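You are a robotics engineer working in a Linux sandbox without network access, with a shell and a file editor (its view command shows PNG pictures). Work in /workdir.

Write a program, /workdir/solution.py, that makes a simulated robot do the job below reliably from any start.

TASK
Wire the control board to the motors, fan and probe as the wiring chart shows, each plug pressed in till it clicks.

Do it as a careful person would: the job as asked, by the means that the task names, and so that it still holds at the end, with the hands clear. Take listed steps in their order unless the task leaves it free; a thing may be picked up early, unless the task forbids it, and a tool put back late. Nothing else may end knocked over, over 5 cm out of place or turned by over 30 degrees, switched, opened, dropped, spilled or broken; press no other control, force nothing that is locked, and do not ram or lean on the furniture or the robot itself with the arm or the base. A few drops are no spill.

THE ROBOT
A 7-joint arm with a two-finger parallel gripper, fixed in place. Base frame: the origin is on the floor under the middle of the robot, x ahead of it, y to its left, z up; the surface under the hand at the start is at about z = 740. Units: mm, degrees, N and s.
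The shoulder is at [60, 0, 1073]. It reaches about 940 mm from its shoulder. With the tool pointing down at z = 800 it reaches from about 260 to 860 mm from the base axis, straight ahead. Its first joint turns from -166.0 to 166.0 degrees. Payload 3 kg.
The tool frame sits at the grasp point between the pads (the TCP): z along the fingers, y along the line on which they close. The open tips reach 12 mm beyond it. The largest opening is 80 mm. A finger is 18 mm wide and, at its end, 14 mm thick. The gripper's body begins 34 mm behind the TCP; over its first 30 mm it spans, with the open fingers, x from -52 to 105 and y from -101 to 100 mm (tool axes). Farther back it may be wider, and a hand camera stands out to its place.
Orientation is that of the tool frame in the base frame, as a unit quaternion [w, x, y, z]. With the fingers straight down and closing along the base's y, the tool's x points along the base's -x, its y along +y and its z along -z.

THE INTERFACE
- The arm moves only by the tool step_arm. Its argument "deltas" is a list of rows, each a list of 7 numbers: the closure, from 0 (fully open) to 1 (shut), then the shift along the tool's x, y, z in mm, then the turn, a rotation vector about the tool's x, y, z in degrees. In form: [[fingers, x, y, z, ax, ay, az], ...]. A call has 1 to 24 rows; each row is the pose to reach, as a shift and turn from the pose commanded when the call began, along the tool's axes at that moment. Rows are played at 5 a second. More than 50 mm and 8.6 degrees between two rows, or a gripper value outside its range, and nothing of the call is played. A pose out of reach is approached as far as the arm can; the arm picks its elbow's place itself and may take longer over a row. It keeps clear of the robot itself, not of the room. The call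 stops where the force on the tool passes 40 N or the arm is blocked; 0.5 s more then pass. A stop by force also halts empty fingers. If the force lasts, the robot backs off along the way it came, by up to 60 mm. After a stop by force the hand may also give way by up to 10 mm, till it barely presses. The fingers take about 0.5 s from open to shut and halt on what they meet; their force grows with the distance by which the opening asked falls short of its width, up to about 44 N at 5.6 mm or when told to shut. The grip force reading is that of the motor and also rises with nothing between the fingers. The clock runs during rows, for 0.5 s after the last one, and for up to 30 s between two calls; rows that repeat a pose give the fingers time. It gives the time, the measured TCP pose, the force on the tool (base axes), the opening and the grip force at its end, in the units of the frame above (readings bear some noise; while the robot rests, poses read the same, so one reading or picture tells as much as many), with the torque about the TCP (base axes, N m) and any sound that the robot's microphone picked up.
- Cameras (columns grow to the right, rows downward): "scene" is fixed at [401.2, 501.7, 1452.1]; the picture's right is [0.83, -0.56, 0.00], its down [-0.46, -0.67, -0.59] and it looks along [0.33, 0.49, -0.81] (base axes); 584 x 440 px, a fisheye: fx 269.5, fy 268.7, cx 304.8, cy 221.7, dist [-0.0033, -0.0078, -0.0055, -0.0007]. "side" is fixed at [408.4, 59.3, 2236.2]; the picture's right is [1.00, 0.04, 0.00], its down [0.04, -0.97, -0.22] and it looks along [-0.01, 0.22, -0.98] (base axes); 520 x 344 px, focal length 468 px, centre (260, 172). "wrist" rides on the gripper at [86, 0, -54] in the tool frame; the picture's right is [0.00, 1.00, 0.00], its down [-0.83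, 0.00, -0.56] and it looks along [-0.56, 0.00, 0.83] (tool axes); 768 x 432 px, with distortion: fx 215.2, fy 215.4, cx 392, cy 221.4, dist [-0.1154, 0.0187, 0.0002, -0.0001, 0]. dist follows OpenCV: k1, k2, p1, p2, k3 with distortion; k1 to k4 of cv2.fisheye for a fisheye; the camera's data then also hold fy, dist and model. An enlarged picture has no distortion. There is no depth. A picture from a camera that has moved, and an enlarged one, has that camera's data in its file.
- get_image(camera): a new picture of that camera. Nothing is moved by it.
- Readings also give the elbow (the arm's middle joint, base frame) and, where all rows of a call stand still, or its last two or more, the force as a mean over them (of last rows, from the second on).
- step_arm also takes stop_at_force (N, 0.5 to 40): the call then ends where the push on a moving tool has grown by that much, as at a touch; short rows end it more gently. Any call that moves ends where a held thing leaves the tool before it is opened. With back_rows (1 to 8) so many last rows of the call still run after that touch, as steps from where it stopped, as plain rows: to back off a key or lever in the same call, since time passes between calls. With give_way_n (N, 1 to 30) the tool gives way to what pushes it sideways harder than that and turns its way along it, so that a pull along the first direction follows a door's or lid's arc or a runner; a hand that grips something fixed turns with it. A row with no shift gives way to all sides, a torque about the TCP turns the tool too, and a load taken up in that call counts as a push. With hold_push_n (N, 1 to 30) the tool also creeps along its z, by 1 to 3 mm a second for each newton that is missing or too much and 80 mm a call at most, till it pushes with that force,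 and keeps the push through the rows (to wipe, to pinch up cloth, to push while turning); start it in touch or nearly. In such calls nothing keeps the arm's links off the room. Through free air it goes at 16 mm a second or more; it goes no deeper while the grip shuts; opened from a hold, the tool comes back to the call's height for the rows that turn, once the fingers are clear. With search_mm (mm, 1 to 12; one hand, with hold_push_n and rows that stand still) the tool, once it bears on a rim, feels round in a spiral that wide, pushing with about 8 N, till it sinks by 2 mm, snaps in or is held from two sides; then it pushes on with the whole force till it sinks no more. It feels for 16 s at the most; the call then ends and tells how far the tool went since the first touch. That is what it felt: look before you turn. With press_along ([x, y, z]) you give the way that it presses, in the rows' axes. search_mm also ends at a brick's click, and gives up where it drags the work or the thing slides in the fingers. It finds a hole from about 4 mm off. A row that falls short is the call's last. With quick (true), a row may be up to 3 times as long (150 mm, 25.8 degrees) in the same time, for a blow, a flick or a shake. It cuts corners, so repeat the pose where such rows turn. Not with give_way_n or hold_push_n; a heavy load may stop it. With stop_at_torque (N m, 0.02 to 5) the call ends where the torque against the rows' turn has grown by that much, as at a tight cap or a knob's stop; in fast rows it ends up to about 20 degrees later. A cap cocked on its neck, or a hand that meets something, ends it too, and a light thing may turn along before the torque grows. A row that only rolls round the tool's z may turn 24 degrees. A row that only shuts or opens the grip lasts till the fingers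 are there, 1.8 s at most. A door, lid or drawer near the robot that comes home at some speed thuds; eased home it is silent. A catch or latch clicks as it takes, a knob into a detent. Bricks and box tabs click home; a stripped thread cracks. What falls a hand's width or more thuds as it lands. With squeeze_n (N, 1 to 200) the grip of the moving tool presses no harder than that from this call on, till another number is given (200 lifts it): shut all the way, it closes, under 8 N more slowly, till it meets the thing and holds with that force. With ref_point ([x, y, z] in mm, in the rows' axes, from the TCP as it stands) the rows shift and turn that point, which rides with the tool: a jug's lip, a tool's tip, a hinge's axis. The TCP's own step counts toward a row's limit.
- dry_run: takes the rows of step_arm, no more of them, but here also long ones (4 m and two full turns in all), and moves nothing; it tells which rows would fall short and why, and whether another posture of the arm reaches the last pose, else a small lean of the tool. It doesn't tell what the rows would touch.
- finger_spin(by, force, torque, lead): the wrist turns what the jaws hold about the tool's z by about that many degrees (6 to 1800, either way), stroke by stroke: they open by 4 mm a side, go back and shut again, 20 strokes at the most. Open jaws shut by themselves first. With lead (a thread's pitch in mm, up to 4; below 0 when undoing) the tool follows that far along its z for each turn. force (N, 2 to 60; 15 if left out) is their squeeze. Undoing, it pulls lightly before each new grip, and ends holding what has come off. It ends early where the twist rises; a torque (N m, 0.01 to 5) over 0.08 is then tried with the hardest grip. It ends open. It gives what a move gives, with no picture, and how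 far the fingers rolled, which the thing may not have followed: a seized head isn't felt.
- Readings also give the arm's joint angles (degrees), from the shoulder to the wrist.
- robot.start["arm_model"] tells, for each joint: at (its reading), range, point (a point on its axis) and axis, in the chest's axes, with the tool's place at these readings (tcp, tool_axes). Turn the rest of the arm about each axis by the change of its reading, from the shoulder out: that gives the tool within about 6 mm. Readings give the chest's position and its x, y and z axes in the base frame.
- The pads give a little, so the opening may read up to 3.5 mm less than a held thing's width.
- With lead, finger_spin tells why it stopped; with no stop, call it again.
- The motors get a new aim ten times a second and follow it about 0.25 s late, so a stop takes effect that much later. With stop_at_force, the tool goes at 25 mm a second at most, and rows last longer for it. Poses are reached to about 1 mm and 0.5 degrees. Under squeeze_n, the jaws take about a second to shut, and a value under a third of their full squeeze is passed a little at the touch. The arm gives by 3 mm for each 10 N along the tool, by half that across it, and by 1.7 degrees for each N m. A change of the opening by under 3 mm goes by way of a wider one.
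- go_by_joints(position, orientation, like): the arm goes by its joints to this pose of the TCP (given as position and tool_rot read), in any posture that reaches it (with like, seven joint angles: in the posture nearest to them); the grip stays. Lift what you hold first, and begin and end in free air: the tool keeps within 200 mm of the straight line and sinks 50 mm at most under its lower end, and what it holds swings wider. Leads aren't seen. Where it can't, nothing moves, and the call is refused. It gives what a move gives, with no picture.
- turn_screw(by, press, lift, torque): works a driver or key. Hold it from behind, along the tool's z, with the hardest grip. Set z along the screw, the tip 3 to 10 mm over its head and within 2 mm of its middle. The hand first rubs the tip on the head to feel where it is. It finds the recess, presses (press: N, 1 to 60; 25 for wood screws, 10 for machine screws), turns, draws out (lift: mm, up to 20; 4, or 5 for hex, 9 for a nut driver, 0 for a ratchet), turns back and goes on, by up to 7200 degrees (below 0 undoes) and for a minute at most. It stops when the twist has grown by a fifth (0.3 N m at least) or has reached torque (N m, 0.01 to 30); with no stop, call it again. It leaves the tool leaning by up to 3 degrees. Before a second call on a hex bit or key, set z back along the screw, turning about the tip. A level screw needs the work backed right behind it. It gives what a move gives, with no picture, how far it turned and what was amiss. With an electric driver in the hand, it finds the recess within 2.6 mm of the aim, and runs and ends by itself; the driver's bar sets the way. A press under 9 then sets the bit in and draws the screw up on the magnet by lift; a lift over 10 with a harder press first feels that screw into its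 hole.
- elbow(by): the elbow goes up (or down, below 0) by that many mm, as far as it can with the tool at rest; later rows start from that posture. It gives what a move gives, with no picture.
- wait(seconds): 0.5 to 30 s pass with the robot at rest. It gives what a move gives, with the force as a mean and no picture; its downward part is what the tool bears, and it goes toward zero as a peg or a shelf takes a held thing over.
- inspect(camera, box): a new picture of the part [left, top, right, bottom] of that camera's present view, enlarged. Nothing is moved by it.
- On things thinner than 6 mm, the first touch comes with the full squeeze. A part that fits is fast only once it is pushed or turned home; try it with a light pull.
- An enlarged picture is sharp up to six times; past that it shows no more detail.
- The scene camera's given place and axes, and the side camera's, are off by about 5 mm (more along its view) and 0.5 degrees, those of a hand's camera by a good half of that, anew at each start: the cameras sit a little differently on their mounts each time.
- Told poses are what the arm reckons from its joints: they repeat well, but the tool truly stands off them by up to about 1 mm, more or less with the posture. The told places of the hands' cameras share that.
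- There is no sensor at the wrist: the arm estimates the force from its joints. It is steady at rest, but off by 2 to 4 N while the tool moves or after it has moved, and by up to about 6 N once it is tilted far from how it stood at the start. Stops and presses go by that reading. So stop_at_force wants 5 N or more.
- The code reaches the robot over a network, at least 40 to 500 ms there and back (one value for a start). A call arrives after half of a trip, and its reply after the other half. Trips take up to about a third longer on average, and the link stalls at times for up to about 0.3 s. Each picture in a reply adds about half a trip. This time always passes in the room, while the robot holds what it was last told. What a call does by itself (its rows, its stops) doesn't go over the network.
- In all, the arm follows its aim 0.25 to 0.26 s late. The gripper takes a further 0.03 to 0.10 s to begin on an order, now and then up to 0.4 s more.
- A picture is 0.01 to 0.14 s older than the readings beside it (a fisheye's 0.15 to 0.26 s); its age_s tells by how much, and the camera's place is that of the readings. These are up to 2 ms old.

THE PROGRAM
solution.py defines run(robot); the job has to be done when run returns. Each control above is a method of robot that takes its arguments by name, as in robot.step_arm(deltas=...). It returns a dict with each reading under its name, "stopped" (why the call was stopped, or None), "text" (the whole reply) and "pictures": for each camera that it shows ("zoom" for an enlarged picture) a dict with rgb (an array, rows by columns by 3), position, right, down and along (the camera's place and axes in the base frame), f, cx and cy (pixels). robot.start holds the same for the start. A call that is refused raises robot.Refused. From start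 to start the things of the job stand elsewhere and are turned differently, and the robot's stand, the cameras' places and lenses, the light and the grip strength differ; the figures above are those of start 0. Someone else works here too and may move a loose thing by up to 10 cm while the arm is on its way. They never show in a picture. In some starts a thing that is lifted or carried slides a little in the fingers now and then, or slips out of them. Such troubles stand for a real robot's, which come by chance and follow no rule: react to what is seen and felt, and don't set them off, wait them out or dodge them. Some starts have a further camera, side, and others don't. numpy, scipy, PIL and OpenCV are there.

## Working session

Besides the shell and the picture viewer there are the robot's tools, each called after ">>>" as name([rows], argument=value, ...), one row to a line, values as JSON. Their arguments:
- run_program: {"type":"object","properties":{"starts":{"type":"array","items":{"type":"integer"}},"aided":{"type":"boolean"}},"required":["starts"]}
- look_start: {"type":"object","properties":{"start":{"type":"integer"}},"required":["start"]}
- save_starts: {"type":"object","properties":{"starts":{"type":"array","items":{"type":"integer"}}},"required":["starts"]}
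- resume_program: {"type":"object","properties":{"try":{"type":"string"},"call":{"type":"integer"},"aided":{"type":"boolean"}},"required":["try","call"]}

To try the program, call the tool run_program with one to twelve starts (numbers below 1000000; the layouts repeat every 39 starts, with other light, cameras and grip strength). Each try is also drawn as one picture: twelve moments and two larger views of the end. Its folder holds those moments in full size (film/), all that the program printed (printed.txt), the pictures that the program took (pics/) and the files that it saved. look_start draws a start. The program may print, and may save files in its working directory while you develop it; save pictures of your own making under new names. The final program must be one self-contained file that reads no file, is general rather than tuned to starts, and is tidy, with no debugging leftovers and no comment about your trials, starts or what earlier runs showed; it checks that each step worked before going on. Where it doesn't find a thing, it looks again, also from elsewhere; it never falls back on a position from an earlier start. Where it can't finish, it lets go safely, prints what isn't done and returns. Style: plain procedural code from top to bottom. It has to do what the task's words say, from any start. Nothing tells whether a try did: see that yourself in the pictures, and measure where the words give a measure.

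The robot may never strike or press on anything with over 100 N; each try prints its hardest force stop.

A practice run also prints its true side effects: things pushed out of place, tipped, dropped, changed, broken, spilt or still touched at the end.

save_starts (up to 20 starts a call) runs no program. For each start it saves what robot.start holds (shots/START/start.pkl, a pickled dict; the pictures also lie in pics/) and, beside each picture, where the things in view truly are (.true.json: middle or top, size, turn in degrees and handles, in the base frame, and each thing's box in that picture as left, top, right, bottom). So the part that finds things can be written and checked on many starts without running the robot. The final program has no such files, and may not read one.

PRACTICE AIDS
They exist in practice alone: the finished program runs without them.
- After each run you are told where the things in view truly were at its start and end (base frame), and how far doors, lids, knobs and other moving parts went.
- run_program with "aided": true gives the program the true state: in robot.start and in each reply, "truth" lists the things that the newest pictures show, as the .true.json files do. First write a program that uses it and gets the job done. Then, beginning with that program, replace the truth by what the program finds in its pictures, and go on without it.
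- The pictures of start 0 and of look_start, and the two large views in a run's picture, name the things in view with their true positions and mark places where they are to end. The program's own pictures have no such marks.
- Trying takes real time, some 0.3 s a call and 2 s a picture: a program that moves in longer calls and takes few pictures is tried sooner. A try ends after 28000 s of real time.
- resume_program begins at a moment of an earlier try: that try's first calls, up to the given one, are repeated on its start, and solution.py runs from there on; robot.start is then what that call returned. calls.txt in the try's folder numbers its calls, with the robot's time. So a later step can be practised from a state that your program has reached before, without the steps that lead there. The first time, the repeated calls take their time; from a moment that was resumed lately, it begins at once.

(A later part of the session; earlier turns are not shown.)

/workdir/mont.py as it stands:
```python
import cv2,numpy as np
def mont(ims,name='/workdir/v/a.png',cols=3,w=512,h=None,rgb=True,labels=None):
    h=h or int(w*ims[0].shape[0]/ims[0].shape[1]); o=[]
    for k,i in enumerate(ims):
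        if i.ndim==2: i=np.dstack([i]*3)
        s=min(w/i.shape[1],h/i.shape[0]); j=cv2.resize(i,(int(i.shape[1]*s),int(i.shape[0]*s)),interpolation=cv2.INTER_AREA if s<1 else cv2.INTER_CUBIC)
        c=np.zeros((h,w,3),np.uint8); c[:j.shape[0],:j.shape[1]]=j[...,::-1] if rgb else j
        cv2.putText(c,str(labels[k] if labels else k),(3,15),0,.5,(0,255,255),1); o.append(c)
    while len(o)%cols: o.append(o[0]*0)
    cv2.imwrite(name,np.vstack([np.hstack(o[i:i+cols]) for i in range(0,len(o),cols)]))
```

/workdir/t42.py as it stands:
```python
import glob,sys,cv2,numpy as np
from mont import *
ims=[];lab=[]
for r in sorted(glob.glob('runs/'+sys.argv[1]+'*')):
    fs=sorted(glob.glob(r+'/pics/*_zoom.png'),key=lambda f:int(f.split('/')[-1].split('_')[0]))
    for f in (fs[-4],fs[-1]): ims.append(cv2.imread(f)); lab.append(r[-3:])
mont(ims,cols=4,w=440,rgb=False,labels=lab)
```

```bash
cd /workdir && sed -n 1230,1616p solution.py
```

```text
    state["hold"] = inverse(grasp_of(lean))
    follow(robot, [shifted(holding(plug), UP * 80 + plug[1][:, 2] * 14)], [holding(plug)])
    if part == "rail":
        reach_down(robot, holding(plug), width + 8)
    else:
        set_fingers(robot, width + (6 if BOARD_SOCKETS[name][1] else 1.4))
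        come_over_socket(robot, name)
        if not ease_down(robot, holding(plug), 11):
            raise Trouble("the fingers found no room beside the plug")
    state["hold"] = inverse(grasp_of(lean))
    if not grips(robot, width):
        raise Trouble("the plug is not squarely between the fingers")
    take_hold(name, LEAD_REACH)
    state["plugged"].discard((name, part))
    state["misses"][name], state["sideways"][name] = [], 0
    glide(robot, [shifted(tool_pose(), plug[1][:, 0] * -15)], 3)
    confirm_hold(robot, name, 8, 15)


def press_home(robot, name, part):
    """Feel the held plug into the socket and press it in. True once it has clicked.
    Between two plugs, feeling around while the fingers rest on one of them would lever it out."""
    seat = seat_of(name, part)
    way = seat[1][:, 0]
    for force, search in PRESSES:
        seen = seen_hold(robot, name)
        if seen and length(seen[0] - state["seen hold"][0]) > 1.5:
            state["hold"] = shifted(state["hold"], (seen[0] - state["seen hold"][0]) * [1, 0, 1])
            state["seen hold"] = seen
            if hand_room(holding(seat), fixtures()) < 1:
                return False
        before = shifted(holding(seat), -way * 10)
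        if len(neighbours(name, part)) < 2:
            glide(robot, [before], 10)
        else:
            search = min(search, 4) if ease_down(robot, shifted(before, way * 3), 6) else 0
        if search:
            note(robot.step_arm(deltas=[[1, 0, 0, 0, 0, 0, 0]] * 6, press_along=(way @ tool_pose()[1]).tolist(),
                                hold_push_n=force, search_mm=search))
        else:
            glide(robot, [shifted(before, way * 20)], 1, stop_at_force=force)
        if "snap" in state["reply"].get("heard", ""):
            return True
        glide(robot, [shifted(tool_pose(), way * ((before[0] - tool_pose()[0]) @ way - 2))], 4)
    return False


def press_flush(robot, name, part):
    """Take off the push, let the latched plug straighten in a light grip, and press it once more."""
    seat = seat_of(name, part)
    push = -seat[1][:, 0] @ state["reply"]["wrist_force"]
    if push > 10:
        glide(robot, [shifted(tool_pose(), seat[1][:, 0] * -push * ARM_GIVE)], 2)
    set_fingers(robot, 0, 1)
    astray = (holding(seat)[0] - tool_pose()[0]) @ seat[1][:, 2]
    if abs(astray) > 2:
        glide(robot, [shifted(tool_pose(), seat[1] @ [-1, 0, astray])], 2)
    set_fingers(robot, 0)
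    glide(robot, [shifted(tool_pose(), seat[1][:, 0] * 9)], 1, stop_at_force=16)


def press_again(robot, name, part):
    """Push on the shoulders of a plug in its socket, with the fingertips astride its cable. True where it is felt home."""
    seat, axes, opening = seat_of(name, part), grasp_of(LEANS[part][0])[1], 16 if part == "board" else 36
    beside, behind, home, beyond = [chained(seat, ([x, 0, z] - axes @ [9, 0, 12], axes))
                                    for x, z in ((-19, 17), (-19, 1), (-10, 1), (1, 1))]
    follow(robot, [shifted(beside, UP * 70)], [home])
    set_fingers(robot, opening)
    glide_freely(robot, [beside, behind], 10)
    set_fingers(robot, 8)
    glide(robot, [beyond], 1, stop_at_force=20)
    short = (home[0] - tool_pose()[0]) @ seat[1][:, 0]
    glide(robot, [behind], 3)
    set_fingers(robot, opening)
    glide_freely(robot, [beside, shifted(beside, UP * 70)], 10)
    set_fingers(robot, 80)
    return abs(short) < 2


def let_go(robot):
    """Release what the fingers hold and raise the hand. Between plugs they have no room to open, and slide off first."""
    twisted = state["held"] and (edgewise() or state["attempts"][state["held"]["name"]] > 2)
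    state["held"], width = None, held_width()
    beside = [into(tool_pose(), seat_of(*end)[0]) for end in state["plugged"]]
    if width > 9 and any(abs(place[1]) > 20 and length(place) < 40 for place in beside):
        clear = shifted(tool_pose(), UP * (18 if front_row_taken() else 3) - toward(ahead()) * 18)
        if not glide(robot, [tool_pose()] * 5 + [clear], 2.5, squeeze_n=1):
            glide(robot, [clear], 2.5)
    set_fingers(robot, np.clip(width + 4, 13, 80))
    pose = tool_pose()
    glide(robot, [shifted(pose, UP * 30 - pose[1][:, 2] * 10)], 13)
    if width < 9:
        set_fingers(robot, 40)
    elif twisted:
        # A twisted cable arches over a finger, which has to come out from under it before the hand rises.
        pose = shifted(pose, -pose[1][:, 2] * [85, 85, 0])
        glide(robot, [shifted(pose, UP * 45 - pose[1][:, 2] * 10)], 13)
    glide(robot, [shifted(pose, UP * 60 - pose[1][:, 2] * 10)], 16)
    raised = at_level((pose[0], tool_axes(heading_of(pose), -20)), max(pose[0][2], state["table"] + 220))
    follow(robot, [raised if strain(raised) < 30 else hoist(300)])
    set_fingers(robot, 80)


# ---------------------------------------------------------------- moving a lead whose plug cannot be gripped

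def anchor_of(name):
    """The place just behind the lead's seated plug, from which the cable can bend; None for a loose lead."""
    return next((out_of(seat_of(*end), [-25, 0, 0]) for end in ENDS if end[0] == name and end in state["plugged"]), None)


def cable_lengths(points, anchor):
    """How much cable there is at least between the anchor and each of the lead's points."""
    tree, straight = cKDTree(points[:, :2]), length(points - anchor)
    along = dijkstra(tree.sparse_distance_matrix(tree, 9), indices=straight.argmin()) + straight.min()
    return np.where(np.isfinite(along), np.maximum(along, straight), straight)


def cable_grasp(tables, name, anchor):
    """The best free place to pinch the cable, far from the anchor or else near an end: (pose, opening, how far).
    The tool's x points along the cable, toward that end."""
    points, thick = lead_points(tables, name)
    if len(points) < 30:
        raise Trouble("the lead is not in sight")
    far = length(points - points.mean(0)) + 150 if anchor is None else cable_lengths(points, anchor)
    firm, loose = [fixtures()], [fixtures()]
    for other in set(NAMES) - {name}:
        spots, plugs = lead_points(tables, other)
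        firm.append(spots[plugs | (anchor_of(other) is not None)][::3] + UP * 2)
        loose.append(spots[::3] + UP * 2)
    choices = []
    for k in np.unique(points[:, :2] // 9, axis=0, return_index=True)[1]:
        near = length(points - points[k]) < 14
        if near.sum() < 25 or thick[near].any() or far[k] < 40:
            continue
        middle = points[near].mean(0)
        way = np.linalg.svd(points[near] - middle)[2][0]
        way *= np.sign(way @ (far[near] @ (points[near] - middle)))
        obstacles = np.vstack([*firm, points[thick | (length(points - middle) > 30)]])
        for skew, deep in grid([0, -25, 25, -45, 45], [7, 3]).reshape(-1, 2):
            pose = np.r_[middle[:2], max(middle[2] - deep, state["table"]) + 12], tool_axes(bearing(-way) + skew, 0)
            opening = 13 + 0.4 * abs(skew)
            room = min(hand_room(pose, firm[0]), finger_room(pose, obstacles, 0, opening))
            if room > 1.5 and abs(way[2]) < 0.7:
                room = min(room, finger_room(pose, np.vstack(loose), 0, opening))
                merit = far[k] / 12 + 30 * (far[k] > 85) + min(room, 8) + 15 * (room > 1.5) - abs(skew) / 12 + deep / 3
                choices.append((merit - 20 * len(misses_at(name, pose[0])), pose, opening, far[k]))
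    for _, pose, opening, reach in sorted(choices, key=lambda choice: -choice[0])[:60]:
        if strain(shifted(pose, UP * 90)) < 4 and strain(pose) < 4:
            return pose, opening, min(reach - 8, LEAD_REACH - 40)
    raise Trouble("the cable cannot be reached")


def free_lane(table, name, pitch):
    """Tool poses that lay a hanging lead down, outward, in the freest strip beside the board."""
    others = into(state["board"], table["points"][table["tint"] != NAMES.index(name)])

    def freedom(lane):
        return min(box_gap([((170, lane[1], -99), (470, lane[1], 99))], others * [lane[0], 1, 1]), 70) - abs(lane[1] + 20) / 8

    side, y = max(grid([-1, 1], range(-100, 61, 10)).reshape(-1, 2), key=freedom)
    course = [outstretched(out_of(state["board"], [side * x, y, high - BOARD_MOUTH_Z]), ahead() + side * 70, pitch)
              for x, high in ((200, 380), (200, 260), (260, 190), (330, 120), (370, 22))]
    return course[:-1] + [(course[-1][0], tool_axes(ahead() + side * 70, pitch))]


def tethered(pose, anchor, reach):
    """The pose, drawn toward the anchor where a cable of that reach would be taut."""
    if anchor is None or length(pose[0] - anchor) < reach:
        return pose
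    return anchor + unit(pose[0] - anchor) * reach, pose[1]


def parking_course(name, table, start, reach, pitch):
    """Tool poses that lay a lead out from the socket that holds it, from a grip at that reach along it.
    A lead that has sprung back from where it was laid is bent farther outward."""
    anchor = anchor_of(name)
    if anchor is None:
        return []
    plug, overbend = parked(name, parking(name, table)[1]), side_of(name) * 30 * (len(state["parkings"][name]) % 3)
    place = anchor + unit(plug[0] - anchor) * min(reach, LEAD_REACH - 20 * ((name, "board") in state["plugged"]))
    end = np.r_[place[:2], state["table"] + 22], tool_axes(bearing(-plug[1][:, 0]) + overbend, pitch)
    while hand_room(end, fixtures()) < 4:
        end = shifted(end, UP * 5)
    lifted, raised, end = [tethered(pose, anchor, reach)
                           for pose in (shifted(start, UP * 50), shifted(end, UP * 70 + (anchor - place) * 0.12), end)]
    return [lifted, tethered(shifted(between(lifted, raised, 0.5), UP * 25), anchor, reach), raised, end]


def lay_down(robot, table):
    """Lay the held lead out where there is room: away from its socket if one end is plugged in."""
    name, pitch, reach = (state["held"][key] for key in ("name", "pitch", "reach"))
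    course = parking_course(name, table, tool_pose(), reach, pitch)
    if course:
        state["parkings"][name].append(parking(name, table)[1])
    else:
        course = [shifted(tool_pose(), UP * 50), hoist(400), *free_lane(table, name, pitch)]
    glide(robot, course[:1], 15)
    follow(robot, course[1:-1], course[-1:])
    state["misses"][name] = []
    glide(robot, course[-1:], 10, stop_at_force=9)


def take_cable(robot, name):
    """Pinch the lead by its cable."""
    tables = [overview(robot, variant) for variant in (1, 2, 0)][::-1]
    pose, opening, reach = cable_grasp(tables, name, anchor_of(name))
    state["misses"][name].append((pose[0], 0))
    follow(robot, [shifted(pose, UP * 90)], [pose, *parking_course(name, tables[0], pose, reach, 0)])
    set_fingers(robot, opening)
    reach_down(robot, pose, opening)
    set_fingers(robot, 0)
    if not 2 < held_width() < 9:
        raise Trouble("the cable was missed")
    take_hold(name, reach)


def lead_in_way(name, part, table):
    """The loose lead that keeps the fingers from the plug, unless it was moved in vain; or else the plug's own lead."""
    loose = {other for other, _ in set(ENDS) - state["plugged"] if other != name and state["cleared"].count((name, other)) < 2}
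    for purpose in [part] if grasp_options(name, "table", table) else [part, "table"]:
        for other in sorted(loose):
            without = {key: table[key][table["tint"] != NAMES.index(other)] for key in ("points", "tops", "tint", "depth")}
            if grasp_options(name, purpose, without):
                state["cleared"].append((name, other))
                return other
    return name


def take_up(robot, name, table):
    """Grip a lead to lay it elsewhere: by a plug where one is free, else by the cable."""
    options = grasp_options(name, "table", table)
    if options:
        pick(robot, name, "table", table, options)
    else:
        take_cable(robot, name)


# ---------------------------------------------------------------- the job

def latched():
    """How many plugs are latched, going by the sounds that they make as they go in and come out."""
    return state["heard"].count("snap") - state["heard"].count("pop")


def sits_askew(picture, name):
    """Whether the lead's plug is seen levered aside in its socket on the rail."""
    seat = seat_of(name, "rail")
    plug = seen_near(picture, name, seat, [1e-4, 1e-4, 1, 1e3, 1e3, 1e-4], 0.45)
    return bool(plug) and length(turn_of(seat[1].T @ plug[1])) > 7


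def plug_signs(picture, tint, name, part):
    """How much of a seated plug's place shows its colour, how much of the strip at the socket's mouth shows any
    lead's, and whether it stands straight. Glare tells nothing against a plug."""
    seat = seat_of(name, part)
    face = 5 * np.sign(into(seat, camera_of(picture)[0])[2])

    def share(mask, along, across):
        return sample(mask, project(picture, out_of(seat, grid(along, across, [face])))).mean()

    body = share(tint == NAMES.index(name), range(-9, 2), range(-4, 5))
    if share((tint < 0) & (picture["rgb"].max(2) > 245), range(-9, 2), range(-4, 5)) > 0.6:
        return max(body, 0.3), 1, True
    corners = [share(tint >= 0, (5, 6, 7), side * np.linspace(1.5, PLUG_WIDTH[name] / 2 - 2, 4)) for side in (-1, 1)]
    straight = min(corners) > 0.6 if part == "board" else not sits_askew(picture, name)
    return body, share(tint >= 0, (7.4, 8, 8.6), range(-4, 5)), straight


def look_at_sockets(robot):
    """The ends whose plugs show in their sockets in one view, those that show in both, and those that seem home."""
    signs = {end: [] for end in ENDS}
    for part, x, swivel, pitch, distance in (("board", 0, 25, 15, 205), ("board", 0, -25, 15, 205),
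                                             ("rail", -100, 0, -8, 250), ("rail", 100, 0, -8, 250)):
        go_look(robot, out_of(state[part], [x, -15, 0]), ahead() + swivel, pitch, distance)
        picture = photo(robot, [around(seat_of(name, part)[0], 25) for name in NAMES])
        tint = tints(picture["rgb"])
        for name in NAMES:
            signs[name, part].append(plug_signs(picture, tint, name, part))
    body, mouth, straight = np.array(list(signs.values()), float).T
    present = body.max(0) > 0.25
    verdicts = present, body.min(0) > 0.45, present & (mouth.max(0) > 0.2) & straight.all(0)
    return [{end for end, holds in zip(ENDS, verdict) if holds} for verdict in verdicts]


def check_sockets(robot):
    """Forget the plugs that have left their sockets. Press both plugs of a lead again where one is not seen home,
    and then the others, newest first, while one that was heard to come out is not found. True where none needed it."""
    present, state["standing"], home = look_at_sockets(robot)
    plugged = state["plugged"]
    disturbed, calm = {name for name, _ in plugged - home}, True
    if latched() < len(plugged):
        plugged &= present
    for end in sorted(plugged - state["felt"], key=lambda end: (end in home, end[0] not in disturbed, -state["clicks"][end])):
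        if end[0] in disturbed or latched() < len(plugged):
            calm = False
            plugged.discard(end)
            if press_again(robot, *end) or end in home and latched() > len(plugged):
                plugged.add(end)
                state["felt"].add(end)
    return calm


def next_end(table, ends):
    """Which open end comes next: a loosened plug or a begun lead first, inner leads before outer ones, and the
    board's front row last."""
    ends = [end for end in ends if end in state["standing"] and end in state["clicks"]] or ends
    names = [name for name in NAMES if (name, "rail") in ends or (name, "board") in ends]
    names = [name for name in names if any(end[0] == name for end in state["plugged"])] or names
    names = [name for name in names if not BOARD_SOCKETS[name][1]] or names
    names.sort(key=lambda name: -abs(state["rail places"][name]))
    choices = [(name, "rail" if (name, "rail") in ends else "board") for name in {side_of(n): n for n in names}.values()]
    return max(choices, key=lambda end: (bool(grasp_options(*end, table)), parking(end[0], table)[0]))


def connect(robot, name, part, table):
    """One attempt at an end of a lead. Where its plug cannot be gripped for that, a lead is taken up to make room.
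    Only the board takes a plug edgewise, so a lead that lies on its side reaches the rail by way of the board."""
    if state["sideways"][name] > 1 and (name, "board") not in state["plugged"]:
        part = "board"
    for variant in (1, 2):
        if not rough_plugs(table, name):
            table = overview(robot, variant)
    options = grasp_options(name, part, table)
    standing = (name, part) in state["standing"] and len(rough_plugs(table, name)) < 1 + (anchor_of(name) is None)
    if standing and not misses_at(name, seat_of(name, part)[0]):
        draw_out(robot, name, part, 4)
    elif (name, "board") in state["plugged"] and len(misses_at(name, seat_of(name, "board")[0])) < 2:
        draw_out(robot, name, "board", 0)
        carry_to_rail(robot, name, table)
    elif not options:
        return take_up(robot, lead_in_way(name, part, table), table)
    elif part == "board":
        pick(robot, name, part, table, options)
        carry_to_board(robot, name)
    else:
        pick(robot, name, part, table, options)
        carry_to_rail(robot, name, table)
    if not press_home(robot, name, part):
        raise Trouble("the plug did not click")
    state["plugged"].add((name, part))
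    state["clicks"][name, part] = state["reply"]["clock"]
    press_flush(robot, name, part)
    let_go(robot)


def attempt(step, robot, *details):
    """Run a step. False where it did not work out."""
    try:
        step(robot, *details)
    except (Trouble, robot.Refused, ValueError, cv2.error) as trouble:
        print(f"Setback: {trouble}")
        return False
    return True


def open_ends():
    return [end for end in ENDS if end not in state["plugged"] and state["attempts"][end[0]] < ATTEMPTS_PER_LEAD]


def take_turn(robot):
    """Empty the hand, check the sockets where there is doubt, and make one attempt at the next open end."""
    doubt = state["closure"] or state["standing"] - state["plugged"] or latched() < len(state["plugged"]) or not open_ends()
    if state["closure"]:
        let_go(robot)
    if doubt:
        state["finished"] = check_sockets(robot) and not open_ends()
    if open_ends():
        table = overview(robot, 0)
        name, part = next_end(table, open_ends())
        state["attempts"][name] += 1
        attempt(connect, robot, name, part, table)
        if state["held"]:
            lay_down(robot, table)


def run(robot):
    begin(robot)
    surveyed = attempt(survey, robot) or attempt(survey, robot)
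    if surveyed and any(attempt(read_wiring, robot, *view) for view in CHART_VIEWS):
        for _ in range(ATTEMPTS_PER_LEAD * len(NAMES)):
            attempt(take_turn, robot)
            if state["finished"]:
                break
    if state["closure"]:
        attempt(let_go, robot)
    undone = [f"the {name} lead at the {part}" for name, part in ENDS if (name, part) not in state["plugged"]]
    print("Not plugged in: " + ", ".join(undone) if undone else "All twelve plugs clicked home.")
```

>>> run_program(starts=[510,511,512,513,514,515,516,517,518,519,520,521])

```text
start 510: the program ran to its end; ended at 592 s after 406 calls; force stops 0; side effects: none; picture: runs/066_start510/film.png
truly, at the start (base frame, mm): yellow lead middle [450.0, 163.0, 742.0]; yellow plug middle [337.0, 243.0, 745.0], turned 55.0 degrees; yellow plug middle [563.0, 84.0, 745.0], turned -125.0 degrees; green lead middle [114.0, 487.0, 742.0]; green plug middle [15.0, 584.0, 745.0], turned 47.0 degrees; green plug middle [216.0, 394.0, 745.0], turned -133.0 degrees; blue lead middle [209.0, 545.0, 742.0]; blue plug middle [107.0, 640.0, 745.0], turned 48.0 degrees; blue plug middle [313.0, 455.0, 745.0], turned -132.0 degrees; purple lead middle [573.0, 148.0, 742.0]; purple plug middle [479.0, 250.0, 745.0], turned 43.0 degrees; purple plug middle [668.0, 47.0, 745.0], turned -137.0 degrees; red lead middle [642.0, 270.0, 742.0]; red plug middle [536.0, 359.0, 745.0], turned 49.0 degrees; red plug middle [745.0, 177.0, 745.0], turned -131.0 degrees; orange lead middle [247.0, 576.0, 742.0]
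truly, at the end (base frame, mm): yellow lead middle [397.0, 413.0, 795.0]; yellow plug middle [365.0, 400.0, 775.0], turned 136.0 degrees; yellow plug middle [452.0, 475.0, 776.0], turned -45.0 degrees; green lead middle [368.0, 427.0, 788.0]; green plug middle [385.0, 378.0, 775.0], turned 135.0 degrees; green plug middle [401.0, 526.0, 776.0], turned -45.0 degrees; blue lead middle [455.0, 340.0, 788.0]; blue plug middle [554.0, 373.0, 776.0], turned -45.0 degrees; blue plug middle [406.0, 357.0, 775.0], turned 135.0 degrees; purple lead middle [431.0, 376.0, 787.0]; purple plug middle [503.0, 424.0, 776.0], turned -45.0 degrees; purple plug middle [428.0, 336.0, 775.0], turned 135.0 degrees; red lead middle [337.0, 460.0, 780.0]; red plug middle [327.0, 381.0, 775.0], turned 135.0 degrees; red plug middle [350.0, 577.0, 776.0], turned -45.0 degrees; orange lead middle [489.0, 310.0, 780.0]
All twelve plugs clicked home.

start 511: the program ran to its end; ended at 737 s after 411 calls; force stops 0; side effects: none; picture: runs/066_start511/film.png
truly, at the start (base frame, mm): yellow lead middle [534.0, 168.0, 742.0]; yellow plug middle [472.0, 292.0, 745.0], turned 27.0 degrees; yellow plug middle [596.0, 44.0, 745.0], turned -153.0 degrees; green lead middle [122.0, 495.0, 742.0]; green plug middle [34.0, 602.0, 745.0], turned 40.0 degrees; green plug middle [213.0, 391.0, 745.0], turned -140.0 degrees; blue lead middle [163.0, 645.0, 744.0]; blue plug middle [34.0, 695.0, 745.0], turned 67.0 degrees; blue plug middle [291.0, 595.0, 745.0], turned -117.0 degrees; purple lead middle [420.0, 200.0, 743.0]; purple plug middle [298.0, 264.0, 745.0], turned 63.0 degrees; purple plug middle [546.0, 141.0, 749.0], turned -114.0 degrees; red lead middle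 [561.0, 327.0, 742.0]; red plug middle [464.0, 426.0, 745.0], turned 43.0 degrees; orange lead middle [155.0, 585.0, 742.0]; orange plug middle [105.0, 714.0, 745.0], turned 21.0 degrees
truly, at the end (base frame, mm): yellow lead middle [370.0, 446.0, 789.0]; yellow plug middle [329.0, 436.0, 775.0], turned 135.0 degrees; yellow plug middle [417.0, 510.0, 776.0], turned -45.0 degrees; green lead middle [332.0, 464.0, 790.0]; green plug middle [349.0, 413.0, 775.0], turned 135.0 degrees; green plug middle [366.0, 561.0, 776.0], turned -45.0 degrees; blue lead middle [419.0, 375.0, 785.0]; blue plug middle [519.0, 408.0, 776.0], turned -45.0 degrees; blue plug middle [371.0, 392.0, 775.0], turned 135.0 degrees; purple lead middle [407.0, 398.0, 798.0]; purple plug middle [393.0, 372.0, 775.0], turned 136.0 degrees; purple plug middle [467.0, 459.0, 777.0], turned -45.0 degrees; red lead middle [301.0, 497.0, 780.0]; red plug middle [292.0, 416.0, 775.0], turned 135.0 degrees; red plug middle [315.0, 612.0, 776.0], turned -45.0 degrees; orange lead middle [457.0, 345.0, 784.0]
All twelve plugs clicked home.

start 512: the program ran to its end; ended at 849 s after 453 calls; force stops 0; side effects: none; picture: runs/066_start512/film.png
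truly, at the start (base frame, mm): yellow lead middle [349.0, -297.0, 742.0]; yellow plug middle [335.0, -160.0, 745.0], turned 6.0 degrees; yellow plug middle [363.0, -435.0, 745.0], turned -174.0 degrees; green lead middle [373.0, 237.0, 743.0]; green plug middle [412.0, 370.0, 745.0], turned -12.0 degrees; green plug middle [340.0, 103.0, 745.0], turned 169.0 degrees; blue lead middle [392.0, 238.0, 742.0]; blue plug middle [352.0, 371.0, 745.0], turned 13.0 degrees; blue plug middle [431.0, 106.0, 745.0], turned -170.0 degrees; purple lead middle [467.0, -329.0, 743.0]; purple plug middle [505.0, -196.0, 745.0], turned -15.0 degrees; purple plug middle [431.0, -463.0, 745.0], turned 167.0 degrees; red lead middle [450.0, -354.0, 742.0]; red plug middle [410.0, -222.0, 745.0], turned 10.0 degrees; red plug middle [491.0, -486.0, 745.0], turned -167.0 degrees; orange lead middle [545.0, 148.0, 742.0]
truly, at the end (base frame, mm): yellow lead middle [511.0, -29.0, 776.0]; yellow plug middle [491.0, -25.0, 775.0], turned 90.0 degrees; yellow plug middle [605.0, -34.0, 776.0], turned -90.0 degrees; green lead middle [518.0, -10.0, 791.0]; green plug middle [605.0, 38.0, 776.0], turned -90.0 degrees; green plug middle [489.0, -55.0, 776.0], turned 90.0 degrees; blue lead middle [514.0, -132.0, 789.0]; blue plug middle [606.0, -178.0, 776.0], turned -90.0 degrees; blue plug middle [489.0, -85.0, 776.0], turned 90.0 degrees; purple lead middle [519.0, -98.0, 792.0]; purple plug middle [491.0, -115.0, 775.0], turned 90.0 degrees; purple plug middle [606.0, -106.0, 776.0], turned -90.0 degrees; red lead middle [515.0, 39.0, 782.0]; red plug middle [605.0, 110.0, 776.0], turned -90.0 degrees; red plug middle [451.0, -12.0, 775.0], turned 90.0 degrees; orange lead middle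 [514.0, -176.0, 779.0]
All twelve plugs clicked home.

start 513: the program ran to its end; ended at 779 s after 481 calls; force stops 0; side effects: none; picture: runs/066_start513/film.png
truly, at the start (base frame, mm): yellow lead middle [545.0, 132.0, 742.0]; yellow plug middle [478.0, 253.0, 745.0], turned 29.0 degrees; yellow plug middle [612.0, 11.0, 745.0], turned -151.0 degrees; green lead middle [53.0, 573.0, 742.0]; green plug middle [-5.0, 699.0, 745.0], turned 26.0 degrees; green plug middle [115.0, 449.0, 745.0], turned -154.0 degrees; blue lead middle [120.0, 566.0, 742.0]; blue plug middle [18.0, 659.0, 748.0], turned 51.0 degrees; blue plug middle [226.0, 477.0, 745.0], turned -130.0 degrees; purple lead middle [565.0, 307.0, 742.0]; purple plug middle [458.0, 394.0, 745.0], turned 48.0 degrees; purple plug middle [673.0, 220.0, 745.0], turned -130.0 degrees; red lead middle [611.0, 250.0, 743.0]; red plug middle [539.0, 368.0, 745.0], turned 26.0 degrees; red plug middle [692.0, 137.0, 745.0], turned -141.0 degrees; orange lead middle [254.0, 681.0, 742.0]
truly, at the end (base frame, mm): yellow lead middle [357.0, 449.0, 796.0]; yellow plug middle [417.0, 510.0, 776.0], turned -45.0 degrees; yellow plug middle [329.0, 435.0, 775.0], turned 134.0 degrees; green lead middle [332.0, 462.0, 789.0]; green plug middle [349.0, 413.0, 776.0], turned 135.0 degrees; green plug middle [366.0, 561.0, 776.0], turned -45.0 degrees; blue lead middle [422.0, 366.0, 778.0]; blue plug middle [371.0, 392.0, 775.0], turned 135.0 degrees; blue plug middle [519.0, 408.0, 776.0], turned -45.0 degrees; purple lead middle [408.0, 399.0, 795.0]; purple plug middle [393.0, 372.0, 775.0], turned 134.0 degrees; purple plug middle [468.0, 459.0, 776.0], turned -45.0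 degrees; red lead middle [301.0, 498.0, 782.0]; red plug middle [292.0, 416.0, 775.0], turned 135.0 degrees; red plug middle [315.0, 612.0, 777.0], turned -45.0 degrees; orange lead middle [458.0, 324.0, 785.0]
All twelve plugs clicked home.

start 514: the program ran to its end; ended at 649 s after 405 calls; force stops 0; side effects: none; picture: runs/066_start514/film.png
truly, at the start (base frame, mm): yellow lead middle [590.0, 137.0, 742.0]; yellow plug middle [528.0, 261.0, 745.0], turned 27.0 degrees; yellow plug middle [651.0, 13.0, 747.0], turned -155.0 degrees; green lead middle [153.0, 394.0, 742.0]; green plug middle [54.0, 492.0, 745.0], turned 46.0 degrees; green plug middle [254.0, 300.0, 745.0], turned -134.0 degrees; blue lead middle [219.0, 502.0, 742.0]; blue plug middle [128.0, 607.0, 745.0], turned 42.0 degrees; blue plug middle [310.0, 398.0, 745.0], turned -140.0 degrees; purple lead middle [636.0, 6.0, 742.0]; purple plug middle [509.0, 59.0, 745.0], turned 68.0 degrees; purple plug middle [765.0, -46.0, 745.0], turned -112.0 degrees; red lead middle [732.0, 151.0, 742.0]; red plug middle [602.0, 198.0, 745.0], turned 70.0 degrees; red plug middle [862.0, 102.0, 745.0], turned -110.0 degrees; orange lead middle [257.0, 353.0, 742.0]
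truly, at the end (base frame, mm): yellow lead middle [439.0, 300.0, 792.0]; yellow plug middle [400.0, 294.0, 775.0], turned 135.0 degrees; yellow plug middle [488.0, 369.0, 776.0], turned -45.0 degrees; green lead middle [393.0, 326.0, 777.0]; green plug middle [437.0, 419.0, 776.0], turned -45.0 degrees; green plug middle [420.0, 272.0, 776.0], turned 135.0 degrees; blue lead middle [492.0, 229.0, 785.0]; blue plug middle [590.0, 267.0, 776.0], turned -45.0 degrees; blue plug middle [442.0, 251.0, 775.0], turned 135.0 degrees; purple lead middle [483.0, 247.0, 783.0]; purple plug middle [539.0, 318.0, 776.0], turned -45.0 degrees; purple plug middle [464.0, 230.0, 775.0], turned 135.0 degrees; red lead middle [372.0, 354.0, 781.0]; red plug middle [363.0, 275.0, 775.0], turned 135.0 degrees; red plug middle [386.0, 471.0, 776.0], turned -45.0 degrees; orange lead middle [524.0, 202.0, 780.0]
All twelve plugs clicked home.

start 515: the program ran to its end; ended at 653 s after 413 calls; force stops 0; side effects: none; picture: runs/066_start515/film.png
truly, at the start (base frame, mm): yellow lead middle [477.0, 141.0, 742.0]; yellow plug middle [362.0, 218.0, 745.0], turned 56.0 degrees; yellow plug middle [592.0, 65.0, 745.0], turned -124.0 degrees; green lead middle [156.0, 432.0, 742.0]; green plug middle [60.0, 532.0, 745.0], turned 45.0 degrees; green plug middle [255.0, 335.0, 745.0], turned -135.0 degrees; blue lead middle [166.0, 544.0, 742.0]; blue plug middle [101.0, 666.0, 745.0], turned 29.0 degrees; blue plug middle [236.0, 424.0, 745.0], turned -151.0 degrees; purple lead middle [605.0, 145.0, 742.0]; purple plug middle [477.0, 198.0, 745.0], turned 68.0 degrees; purple plug middle [734.0, 94.0, 745.0], turned -112.0 degrees; red lead middle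 [653.0, 248.0, 742.0]; red plug middle [532.0, 316.0, 745.0], turned 60.0 degrees; red plug middle [771.0, 176.0, 745.0], turned -120.0 degrees; orange lead middle [217.0, 643.0, 742.0]
truly, at the end (base frame, mm): yellow lead middle [381.0, 410.0, 777.0]; yellow plug middle [365.0, 400.0, 774.0], turned 135.0 degrees; yellow plug middle [452.0, 475.0, 776.0], turned -45.0 degrees; green lead middle [388.0, 429.0, 782.0]; green plug middle [385.0, 378.0, 775.0], turned 135.0 degrees; green plug middle [401.0, 526.0, 776.0], turned -45.0 degrees; blue lead middle [453.0, 342.0, 787.0]; blue plug middle [406.0, 357.0, 776.0], turned 135.0 degrees; blue plug middle [554.0, 373.0, 776.0], turned -45.0 degrees; purple lead middle [430.0, 376.0, 787.0]; purple plug middle [503.0, 424.0, 776.0], turned -45.0 degrees; purple plug middle [428.0, 336.0, 775.0], turned 135.0 degrees; red lead middle [336.0, 461.0, 780.0]; red plug middle [327.0, 381.0, 775.0], turned 135.0 degrees; red plug middle [350.0, 577.0, 776.0], turned -45.0 degrees; orange lead middle [488.0, 309.0, 780.0]
All twelve plugs clicked home.

start 516: the program ran to its end; ended at 1118 s after 549 calls; force stops 0; side effects: none; picture: runs/066_start516/film.png
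truly, at the start (base frame, mm): yellow lead middle [594.0, 147.0, 742.0]; yellow plug middle [481.0, 227.0, 745.0], turned 55.0 degrees; yellow plug middle [707.0, 68.0, 745.0], turned -125.0 degrees; green lead middle [223.0, 550.0, 742.0]; green plug middle [141.0, 662.0, 745.0], turned 37.0 degrees; green plug middle [309.0, 442.0, 745.0], turned -143.0 degrees; blue lead middle [300.0, 649.0, 743.0]; blue plug middle [176.0, 711.0, 745.0], turned 64.0 degrees; blue plug middle [426.0, 591.0, 745.0], turned -116.0 degrees; purple lead middle [745.0, 205.0, 742.0]; purple plug middle [615.0, 253.0, 745.0], turned 70.0 degrees; purple plug middle [875.0, 157.0, 745.0], turned -110.0 degrees; red lead middle [791.0, 264.0, 742.0]; red plug middle [669.0, 330.0, 745.0], turned 61.0 degrees; red plug middle [911.0, 196.0, 745.0], turned -119.0 degrees; orange lead middle [334.0, 655.0, 742.0]
truly, at the end (base frame, mm): yellow lead middle [495.0, 455.0, 796.0]; yellow plug middle [558.0, 510.0, 775.0], turned -45.0 degrees; yellow plug middle [471.0, 436.0, 775.0], turned 136.0 degrees; green lead middle [475.0, 461.0, 788.0]; green plug middle [491.0, 413.0, 775.0], turned 135.0 degrees; green plug middle [507.0, 561.0, 776.0], turned -45.0 degrees; blue lead middle [562.0, 373.0, 787.0]; blue plug middle [660.0, 408.0, 776.0], turned -45.0 degrees; blue plug middle [512.0, 392.0, 775.0], turned 135.0 degrees; purple lead middle [541.0, 406.0, 789.0]; purple plug middle [609.0, 459.0, 776.0], turned -45.0 degrees; purple plug middle [535.0, 372.0, 775.0], turned 135.0 degrees; red lead middle [436.0, 502.0, 786.0]; red plug middle [433.0, 416.0, 774.0], turned 135.0 degrees; red plug middle [456.0, 612.0, 776.0], turned -45.0 degrees; orange lead middle [596.0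, 343.0, 777.0]
Setback: the plug lies on its side
Setback: the plug lies on its side
All twelve plugs clicked home.

start 517: the program ran to its end; ended at 655 s after 417 calls; force stops 0; side effects: none; picture: runs/066_start517/film.png
truly, at the start (base frame, mm): yellow lead middle [461.0, 98.0, 742.0]; yellow plug middle [374.0, 206.0, 745.0], turned 39.0 degrees; yellow plug middle [549.0, -9.0, 745.0], turned -141.0 degrees; green lead middle [99.0, 473.0, 742.0]; green plug middle [3.0, 574.0, 745.0], turned 45.0 degrees; green plug middle [198.0, 376.0, 745.0], turned -135.0 degrees; blue lead middle [242.0, 552.0, 742.0]; blue plug middle [122.0, 621.0, 745.0], turned 61.0 degrees; blue plug middle [365.0, 487.0, 745.0], turned -119.0 degrees; purple lead middle [511.0, 172.0, 742.0]; purple plug middle [445.0, 293.0, 745.0], turned 29.0 degrees; purple plug middle [579.0, 51.0, 745.0], turned -151.0 degrees; red lead middle [603.0, 174.0, 742.0]; red plug middle [488.0, 251.0, 745.0], turned 55.0 degrees; red plug middle [716.0, 93.0, 745.0], turned -125.0 degrees; orange lead middle [244.0, 689.0, 742.0]
truly, at the end (base frame, mm): yellow lead middle [369.0, 447.0, 789.0]; yellow plug middle [330.0, 435.0, 775.0], turned 135.0 degrees; yellow plug middle [417.0, 510.0, 776.0], turned -45.0 degrees; green lead middle [333.0, 462.0, 788.0]; green plug middle [350.0, 413.0, 775.0], turned 135.0 degrees; green plug middle [366.0, 561.0, 776.0], turned -45.0 degrees; blue lead middle [421.0, 373.0, 788.0]; blue plug middle [519.0, 408.0, 776.0], turned -45.0 degrees; blue plug middle [371.0, 392.0, 775.0], turned 135.0 degrees; purple lead middle [409.0, 397.0, 798.0]; purple plug middle [393.0, 372.0, 775.0], turned 135.0 degrees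; purple plug middle [468.0, 459.0, 776.0], turned -45.0 degrees; red lead middle [303.0, 497.0, 783.0]; red plug middle [315.0, 612.0, 776.0], turned -45.0 degrees; red plug middle [292.0, 416.0, 775.0], turned 132.0 degrees; orange lead middle [452.0, 346.0, 782.0]
All twelve plugs clicked home.

start 518: the program ran to its end; ended at 736 s after 481 calls; force stops 0; side effects: none; picture: runs/066_start518/film.png
truly, at the start (base frame, mm): yellow lead middle [477.0, 129.0, 742.0]; yellow plug middle [353.0, 190.0, 745.0], turned 68.0 degrees; yellow plug middle [595.0, 57.0, 745.0], turned -124.0 degrees; green lead middle [139.0, 496.0, 742.0]; green plug middle [60.0, 610.0, 745.0], turned 36.0 degrees; green plug middle [222.0, 386.0, 745.0], turned -144.0 degrees; blue lead middle [71.0, 534.0, 742.0]; blue plug middle [0.0, 653.0, 745.0], turned 32.0 degrees; blue plug middle [146.0, 417.0, 745.0], turned -148.0 degrees; purple lead middle [417.0, 200.0, 742.0]; purple plug middle [293.0, 261.0, 745.0], turned 64.0 degrees; purple plug middle [542.0, 139.0, 745.0], turned -116.0 degrees; red lead middle [554.0, 274.0, 742.0]; red plug middle [626.0, 155.0, 745.0], turned -148.0 degrees; orange lead middle [194.0, 640.0, 742.0]; orange plug middle [83.0, 723.0, 745.0], turned 52.0 degrees
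truly, at the end (base frame, mm): yellow lead middle [348.0, 447.0, 777.0]; yellow plug middle [329.0, 436.0, 775.0], turned 136.0 degrees; yellow plug middle [417.0, 510.0, 776.0], turned -45.0 degrees; green lead middle [322.0, 468.0, 781.0]; green plug middle [366.0, 561.0, 776.0], turned -46.0 degrees; green plug middle [350.0, 414.0, 775.0], turned 135.0 degrees; blue lead middle [419.0, 376.0, 787.0]; blue plug middle [372.0, 392.0, 775.0], turned 136.0 degrees; blue plug middle [519.0, 408.0, 776.0], turned -45.0 degrees; purple lead middle [393.0, 408.0, 783.0]; purple plug middle [393.0, 372.0, 775.0], turned 135.0 degrees; purple plug middle [468.0, 459.0, 776.0], turned -45.0 degrees; red lead middle [301.0, 497.0, 782.0]; red plug middle [292.0, 416.0, 775.0], turned 135.0 degrees; red plug middle [315.0, 612.0, 776.0], turned -45.0 degrees; orange lead middle [453.0, 345.0, 780.0]
Setback: the plug did not click
All twelve plugs clicked home.

start 519: the program ran to its end; ended at 659 s after 413 calls; force stops 0; side effects: none; picture: runs/066_start519/film.png
truly, at the start (base frame, mm): yellow lead middle [487.0, 147.0, 742.0]; yellow plug middle [370.0, 220.0, 745.0], turned 58.0 degrees; yellow plug middle [605.0, 73.0, 745.0], turned -122.0 degrees; green lead middle [140.0, 587.0, 742.0]; green plug middle [31.0, 673.0, 745.0], turned 52.0 degrees; green plug middle [251.0, 504.0, 745.0], turned -128.0 degrees; blue lead middle [183.0, 417.0, 742.0]; blue plug middle [115.0, 538.0, 745.0], turned 30.0 degrees; blue plug middle [255.0, 298.0, 745.0], turned -150.0 degrees; purple lead middle [617.0, 207.0, 742.0]; purple plug middle [487.0, 253.0, 745.0], turned 65.0 degrees; purple plug middle [746.0, 162.0, 745.0], turned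 -115.0 degrees; red lead middle [654.0, 157.0, 743.0]; red plug middle [580.0, 274.0, 745.0], turned 33.0 degrees; red plug middle [723.0, 37.0, 745.0], turned -148.0 degrees; orange lead middle [282.0, 667.0, 742.0]
truly, at the end (base frame, mm): yellow lead middle [399.0, 412.0, 794.0]; yellow plug middle [365.0, 400.0, 775.0], turned 135.0 degrees; yellow plug middle [452.0, 475.0, 776.0], turned -45.0 degrees; green lead middle [369.0, 426.0, 792.0]; green plug middle [385.0, 378.0, 775.0], turned 135.0 degrees; green plug middle [401.0, 526.0, 776.0], turned -45.0 degrees; blue lead middle [456.0, 343.0, 784.0]; blue plug middle [554.0, 373.0, 776.0], turned -45.0 degrees; blue plug middle [408.0, 358.0, 775.0], turned 133.0 degrees; purple lead middle [446.0, 356.0, 786.0]; purple plug middle [428.0, 337.0, 775.0], turned 135.0 degrees; purple plug middle [503.0, 424.0, 776.0], turned -45.0 degrees; red lead middle [337.0, 461.0, 780.0]; red plug middle [327.0, 381.0, 775.0], turned 135.0 degrees; red plug middle [350.0, 577.0, 776.0], turned -45.0 degrees; orange lead middle [488.0, 311.0, 781.0]
All twelve plugs clicked home.

start 520: the program ran to its end; ended at 706 s after 434 calls; force stops 0; side effects: none; picture: runs/066_start520/film.png
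truly, at the start (base frame, mm): yellow lead middle [636.0, 86.0, 743.0]; yellow plug middle [510.0, 144.0, 745.0], turned 69.0 degrees; yellow plug middle [760.0, 25.0, 745.0], turned -116.0 degrees; green lead middle [152.0, 478.0, 742.0]; green plug middle [66.0, 587.0, 745.0], turned 39.0 degrees; green plug middle [242.0, 373.0, 745.0], turned -141.0 degrees; blue lead middle [202.0, 450.0, 742.0]; blue plug middle [125.0, 565.0, 745.0], turned 35.0 degrees; blue plug middle [284.0, 338.0, 745.0], turned -145.0 degrees; purple lead middle [583.0, 95.0, 742.0]; purple plug middle [486.0, 194.0, 745.0], turned 49.0 degrees; purple plug middle [679.0, -5.0, 745.0], turned -135.0 degrees; red lead middle [659.0, 189.0, 742.0]; red plug middle [590.0, 309.0, 745.0], turned 29.0 degrees; red plug middle [725.0, 67.0, 745.0], turned -151.0 degrees; orange lead middle [364.0, 560.0, 742.0]
truly, at the end (base frame, mm): yellow lead middle [437.0, 376.0, 792.0]; yellow plug middle [400.0, 365.0, 775.0], turned 135.0 degrees; yellow plug middle [487.0, 439.0, 776.0], turned -45.0 degrees; green lead middle [403.0, 391.0, 788.0]; green plug middle [420.0, 342.0, 776.0], turned 135.0 degrees; green plug middle [437.0, 490.0, 776.0], turned -45.0 degrees; blue lead middle [492.0, 300.0, 781.0]; blue plug middle [441.0, 321.0, 776.0], turned 135.0 degrees; blue plug middle [589.0, 338.0, 776.0], turned -45.0 degrees; purple lead middle [474.0, 329.0, 787.0]; purple plug middle [538.0, 389.0, 776.0], turned -45.0 degrees; purple plug middle [464.0, 301.0, 775.0], turned 134.0 degrees; red lead middle [372.0, 425.0, 780.0]; red plug middle [362.0, 345.0, 775.0], turned 135.0 degrees; red plug middle [386.0, 541.0, 776.0], turned -45.0 degrees; orange lead middle [524.0, 273.0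, 779.0]
Setback: the lead slipped from the fingers
All twelve plugs clicked home.

start 521: the program ran to its end; ended at 668 s after 411 calls; force stops 0; side effects: none; picture: runs/066_start521/film.png
truly, at the start (base frame, mm): yellow lead middle [505.0, 91.0, 742.0]; yellow plug middle [378.0, 144.0, 745.0], turned 68.0 degrees; yellow plug middle [635.0, 44.0, 745.0], turned -108.0 degrees; green lead middle [131.0, 427.0, 743.0]; green plug middle [15.0, 503.0, 745.0], turned 55.0 degrees; green plug middle [253.0, 363.0, 745.0], turned -115.0 degrees; blue lead middle [280.0, 495.0, 742.0]; blue plug middle [180.0, 590.0, 745.0], turned 48.0 degrees; blue plug middle [384.0, 403.0, 745.0], turned -132.0 degrees; purple lead middle [508.0, 211.0, 742.0]; purple plug middle [469.0, 343.0, 745.0], turned 16.0 degrees; purple plug middle [550.0, 79.0, 745.0], turned -163.0 degrees; red lead middle [622.0, 140.0, 743.0]; red plug middle [493.0, 191.0, 745.0], turned 69.0 degrees; red plug middle [748.0, 83.0, 745.0], turned -113.0 degrees; orange lead middle [223.0, 355.0, 742.0]
truly, at the end (base frame, mm): yellow lead middle [402.0, 336.0, 793.0]; yellow plug middle [365.0, 329.0, 775.0], turned 135.0 degrees; yellow plug middle [452.0, 404.0, 776.0], turned -45.0 degrees; green lead middle [359.0, 361.0, 779.0]; green plug middle [401.0, 455.0, 776.0], turned -45.0 degrees; green plug middle [385.0, 307.0, 776.0], turned 135.0 degrees; blue lead middle [455.0, 268.0, 784.0]; blue plug middle [554.0, 302.0, 776.0], turned -45.0 degrees; blue plug middle [406.0, 286.0, 776.0], turned 135.0 degrees; purple lead middle [430.0, 307.0, 785.0]; purple plug middle [428.0, 266.0, 775.0], turned 135.0 degrees; purple plug middle [503.0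, 353.0, 776.0], turned -45.0 degrees; red lead middle [337.0, 390.0, 780.0]; red plug middle [327.0, 310.0, 774.0], turned 135.0 degrees; red plug middle [350.0, 506.0, 776.0], turned -45.0 degrees; orange lead middle [492.0, 230.0, 780.0]
All twelve plugs clicked home.
```

```bash
cd /workdir && python t42.py 066
```

```text
(no output)
```

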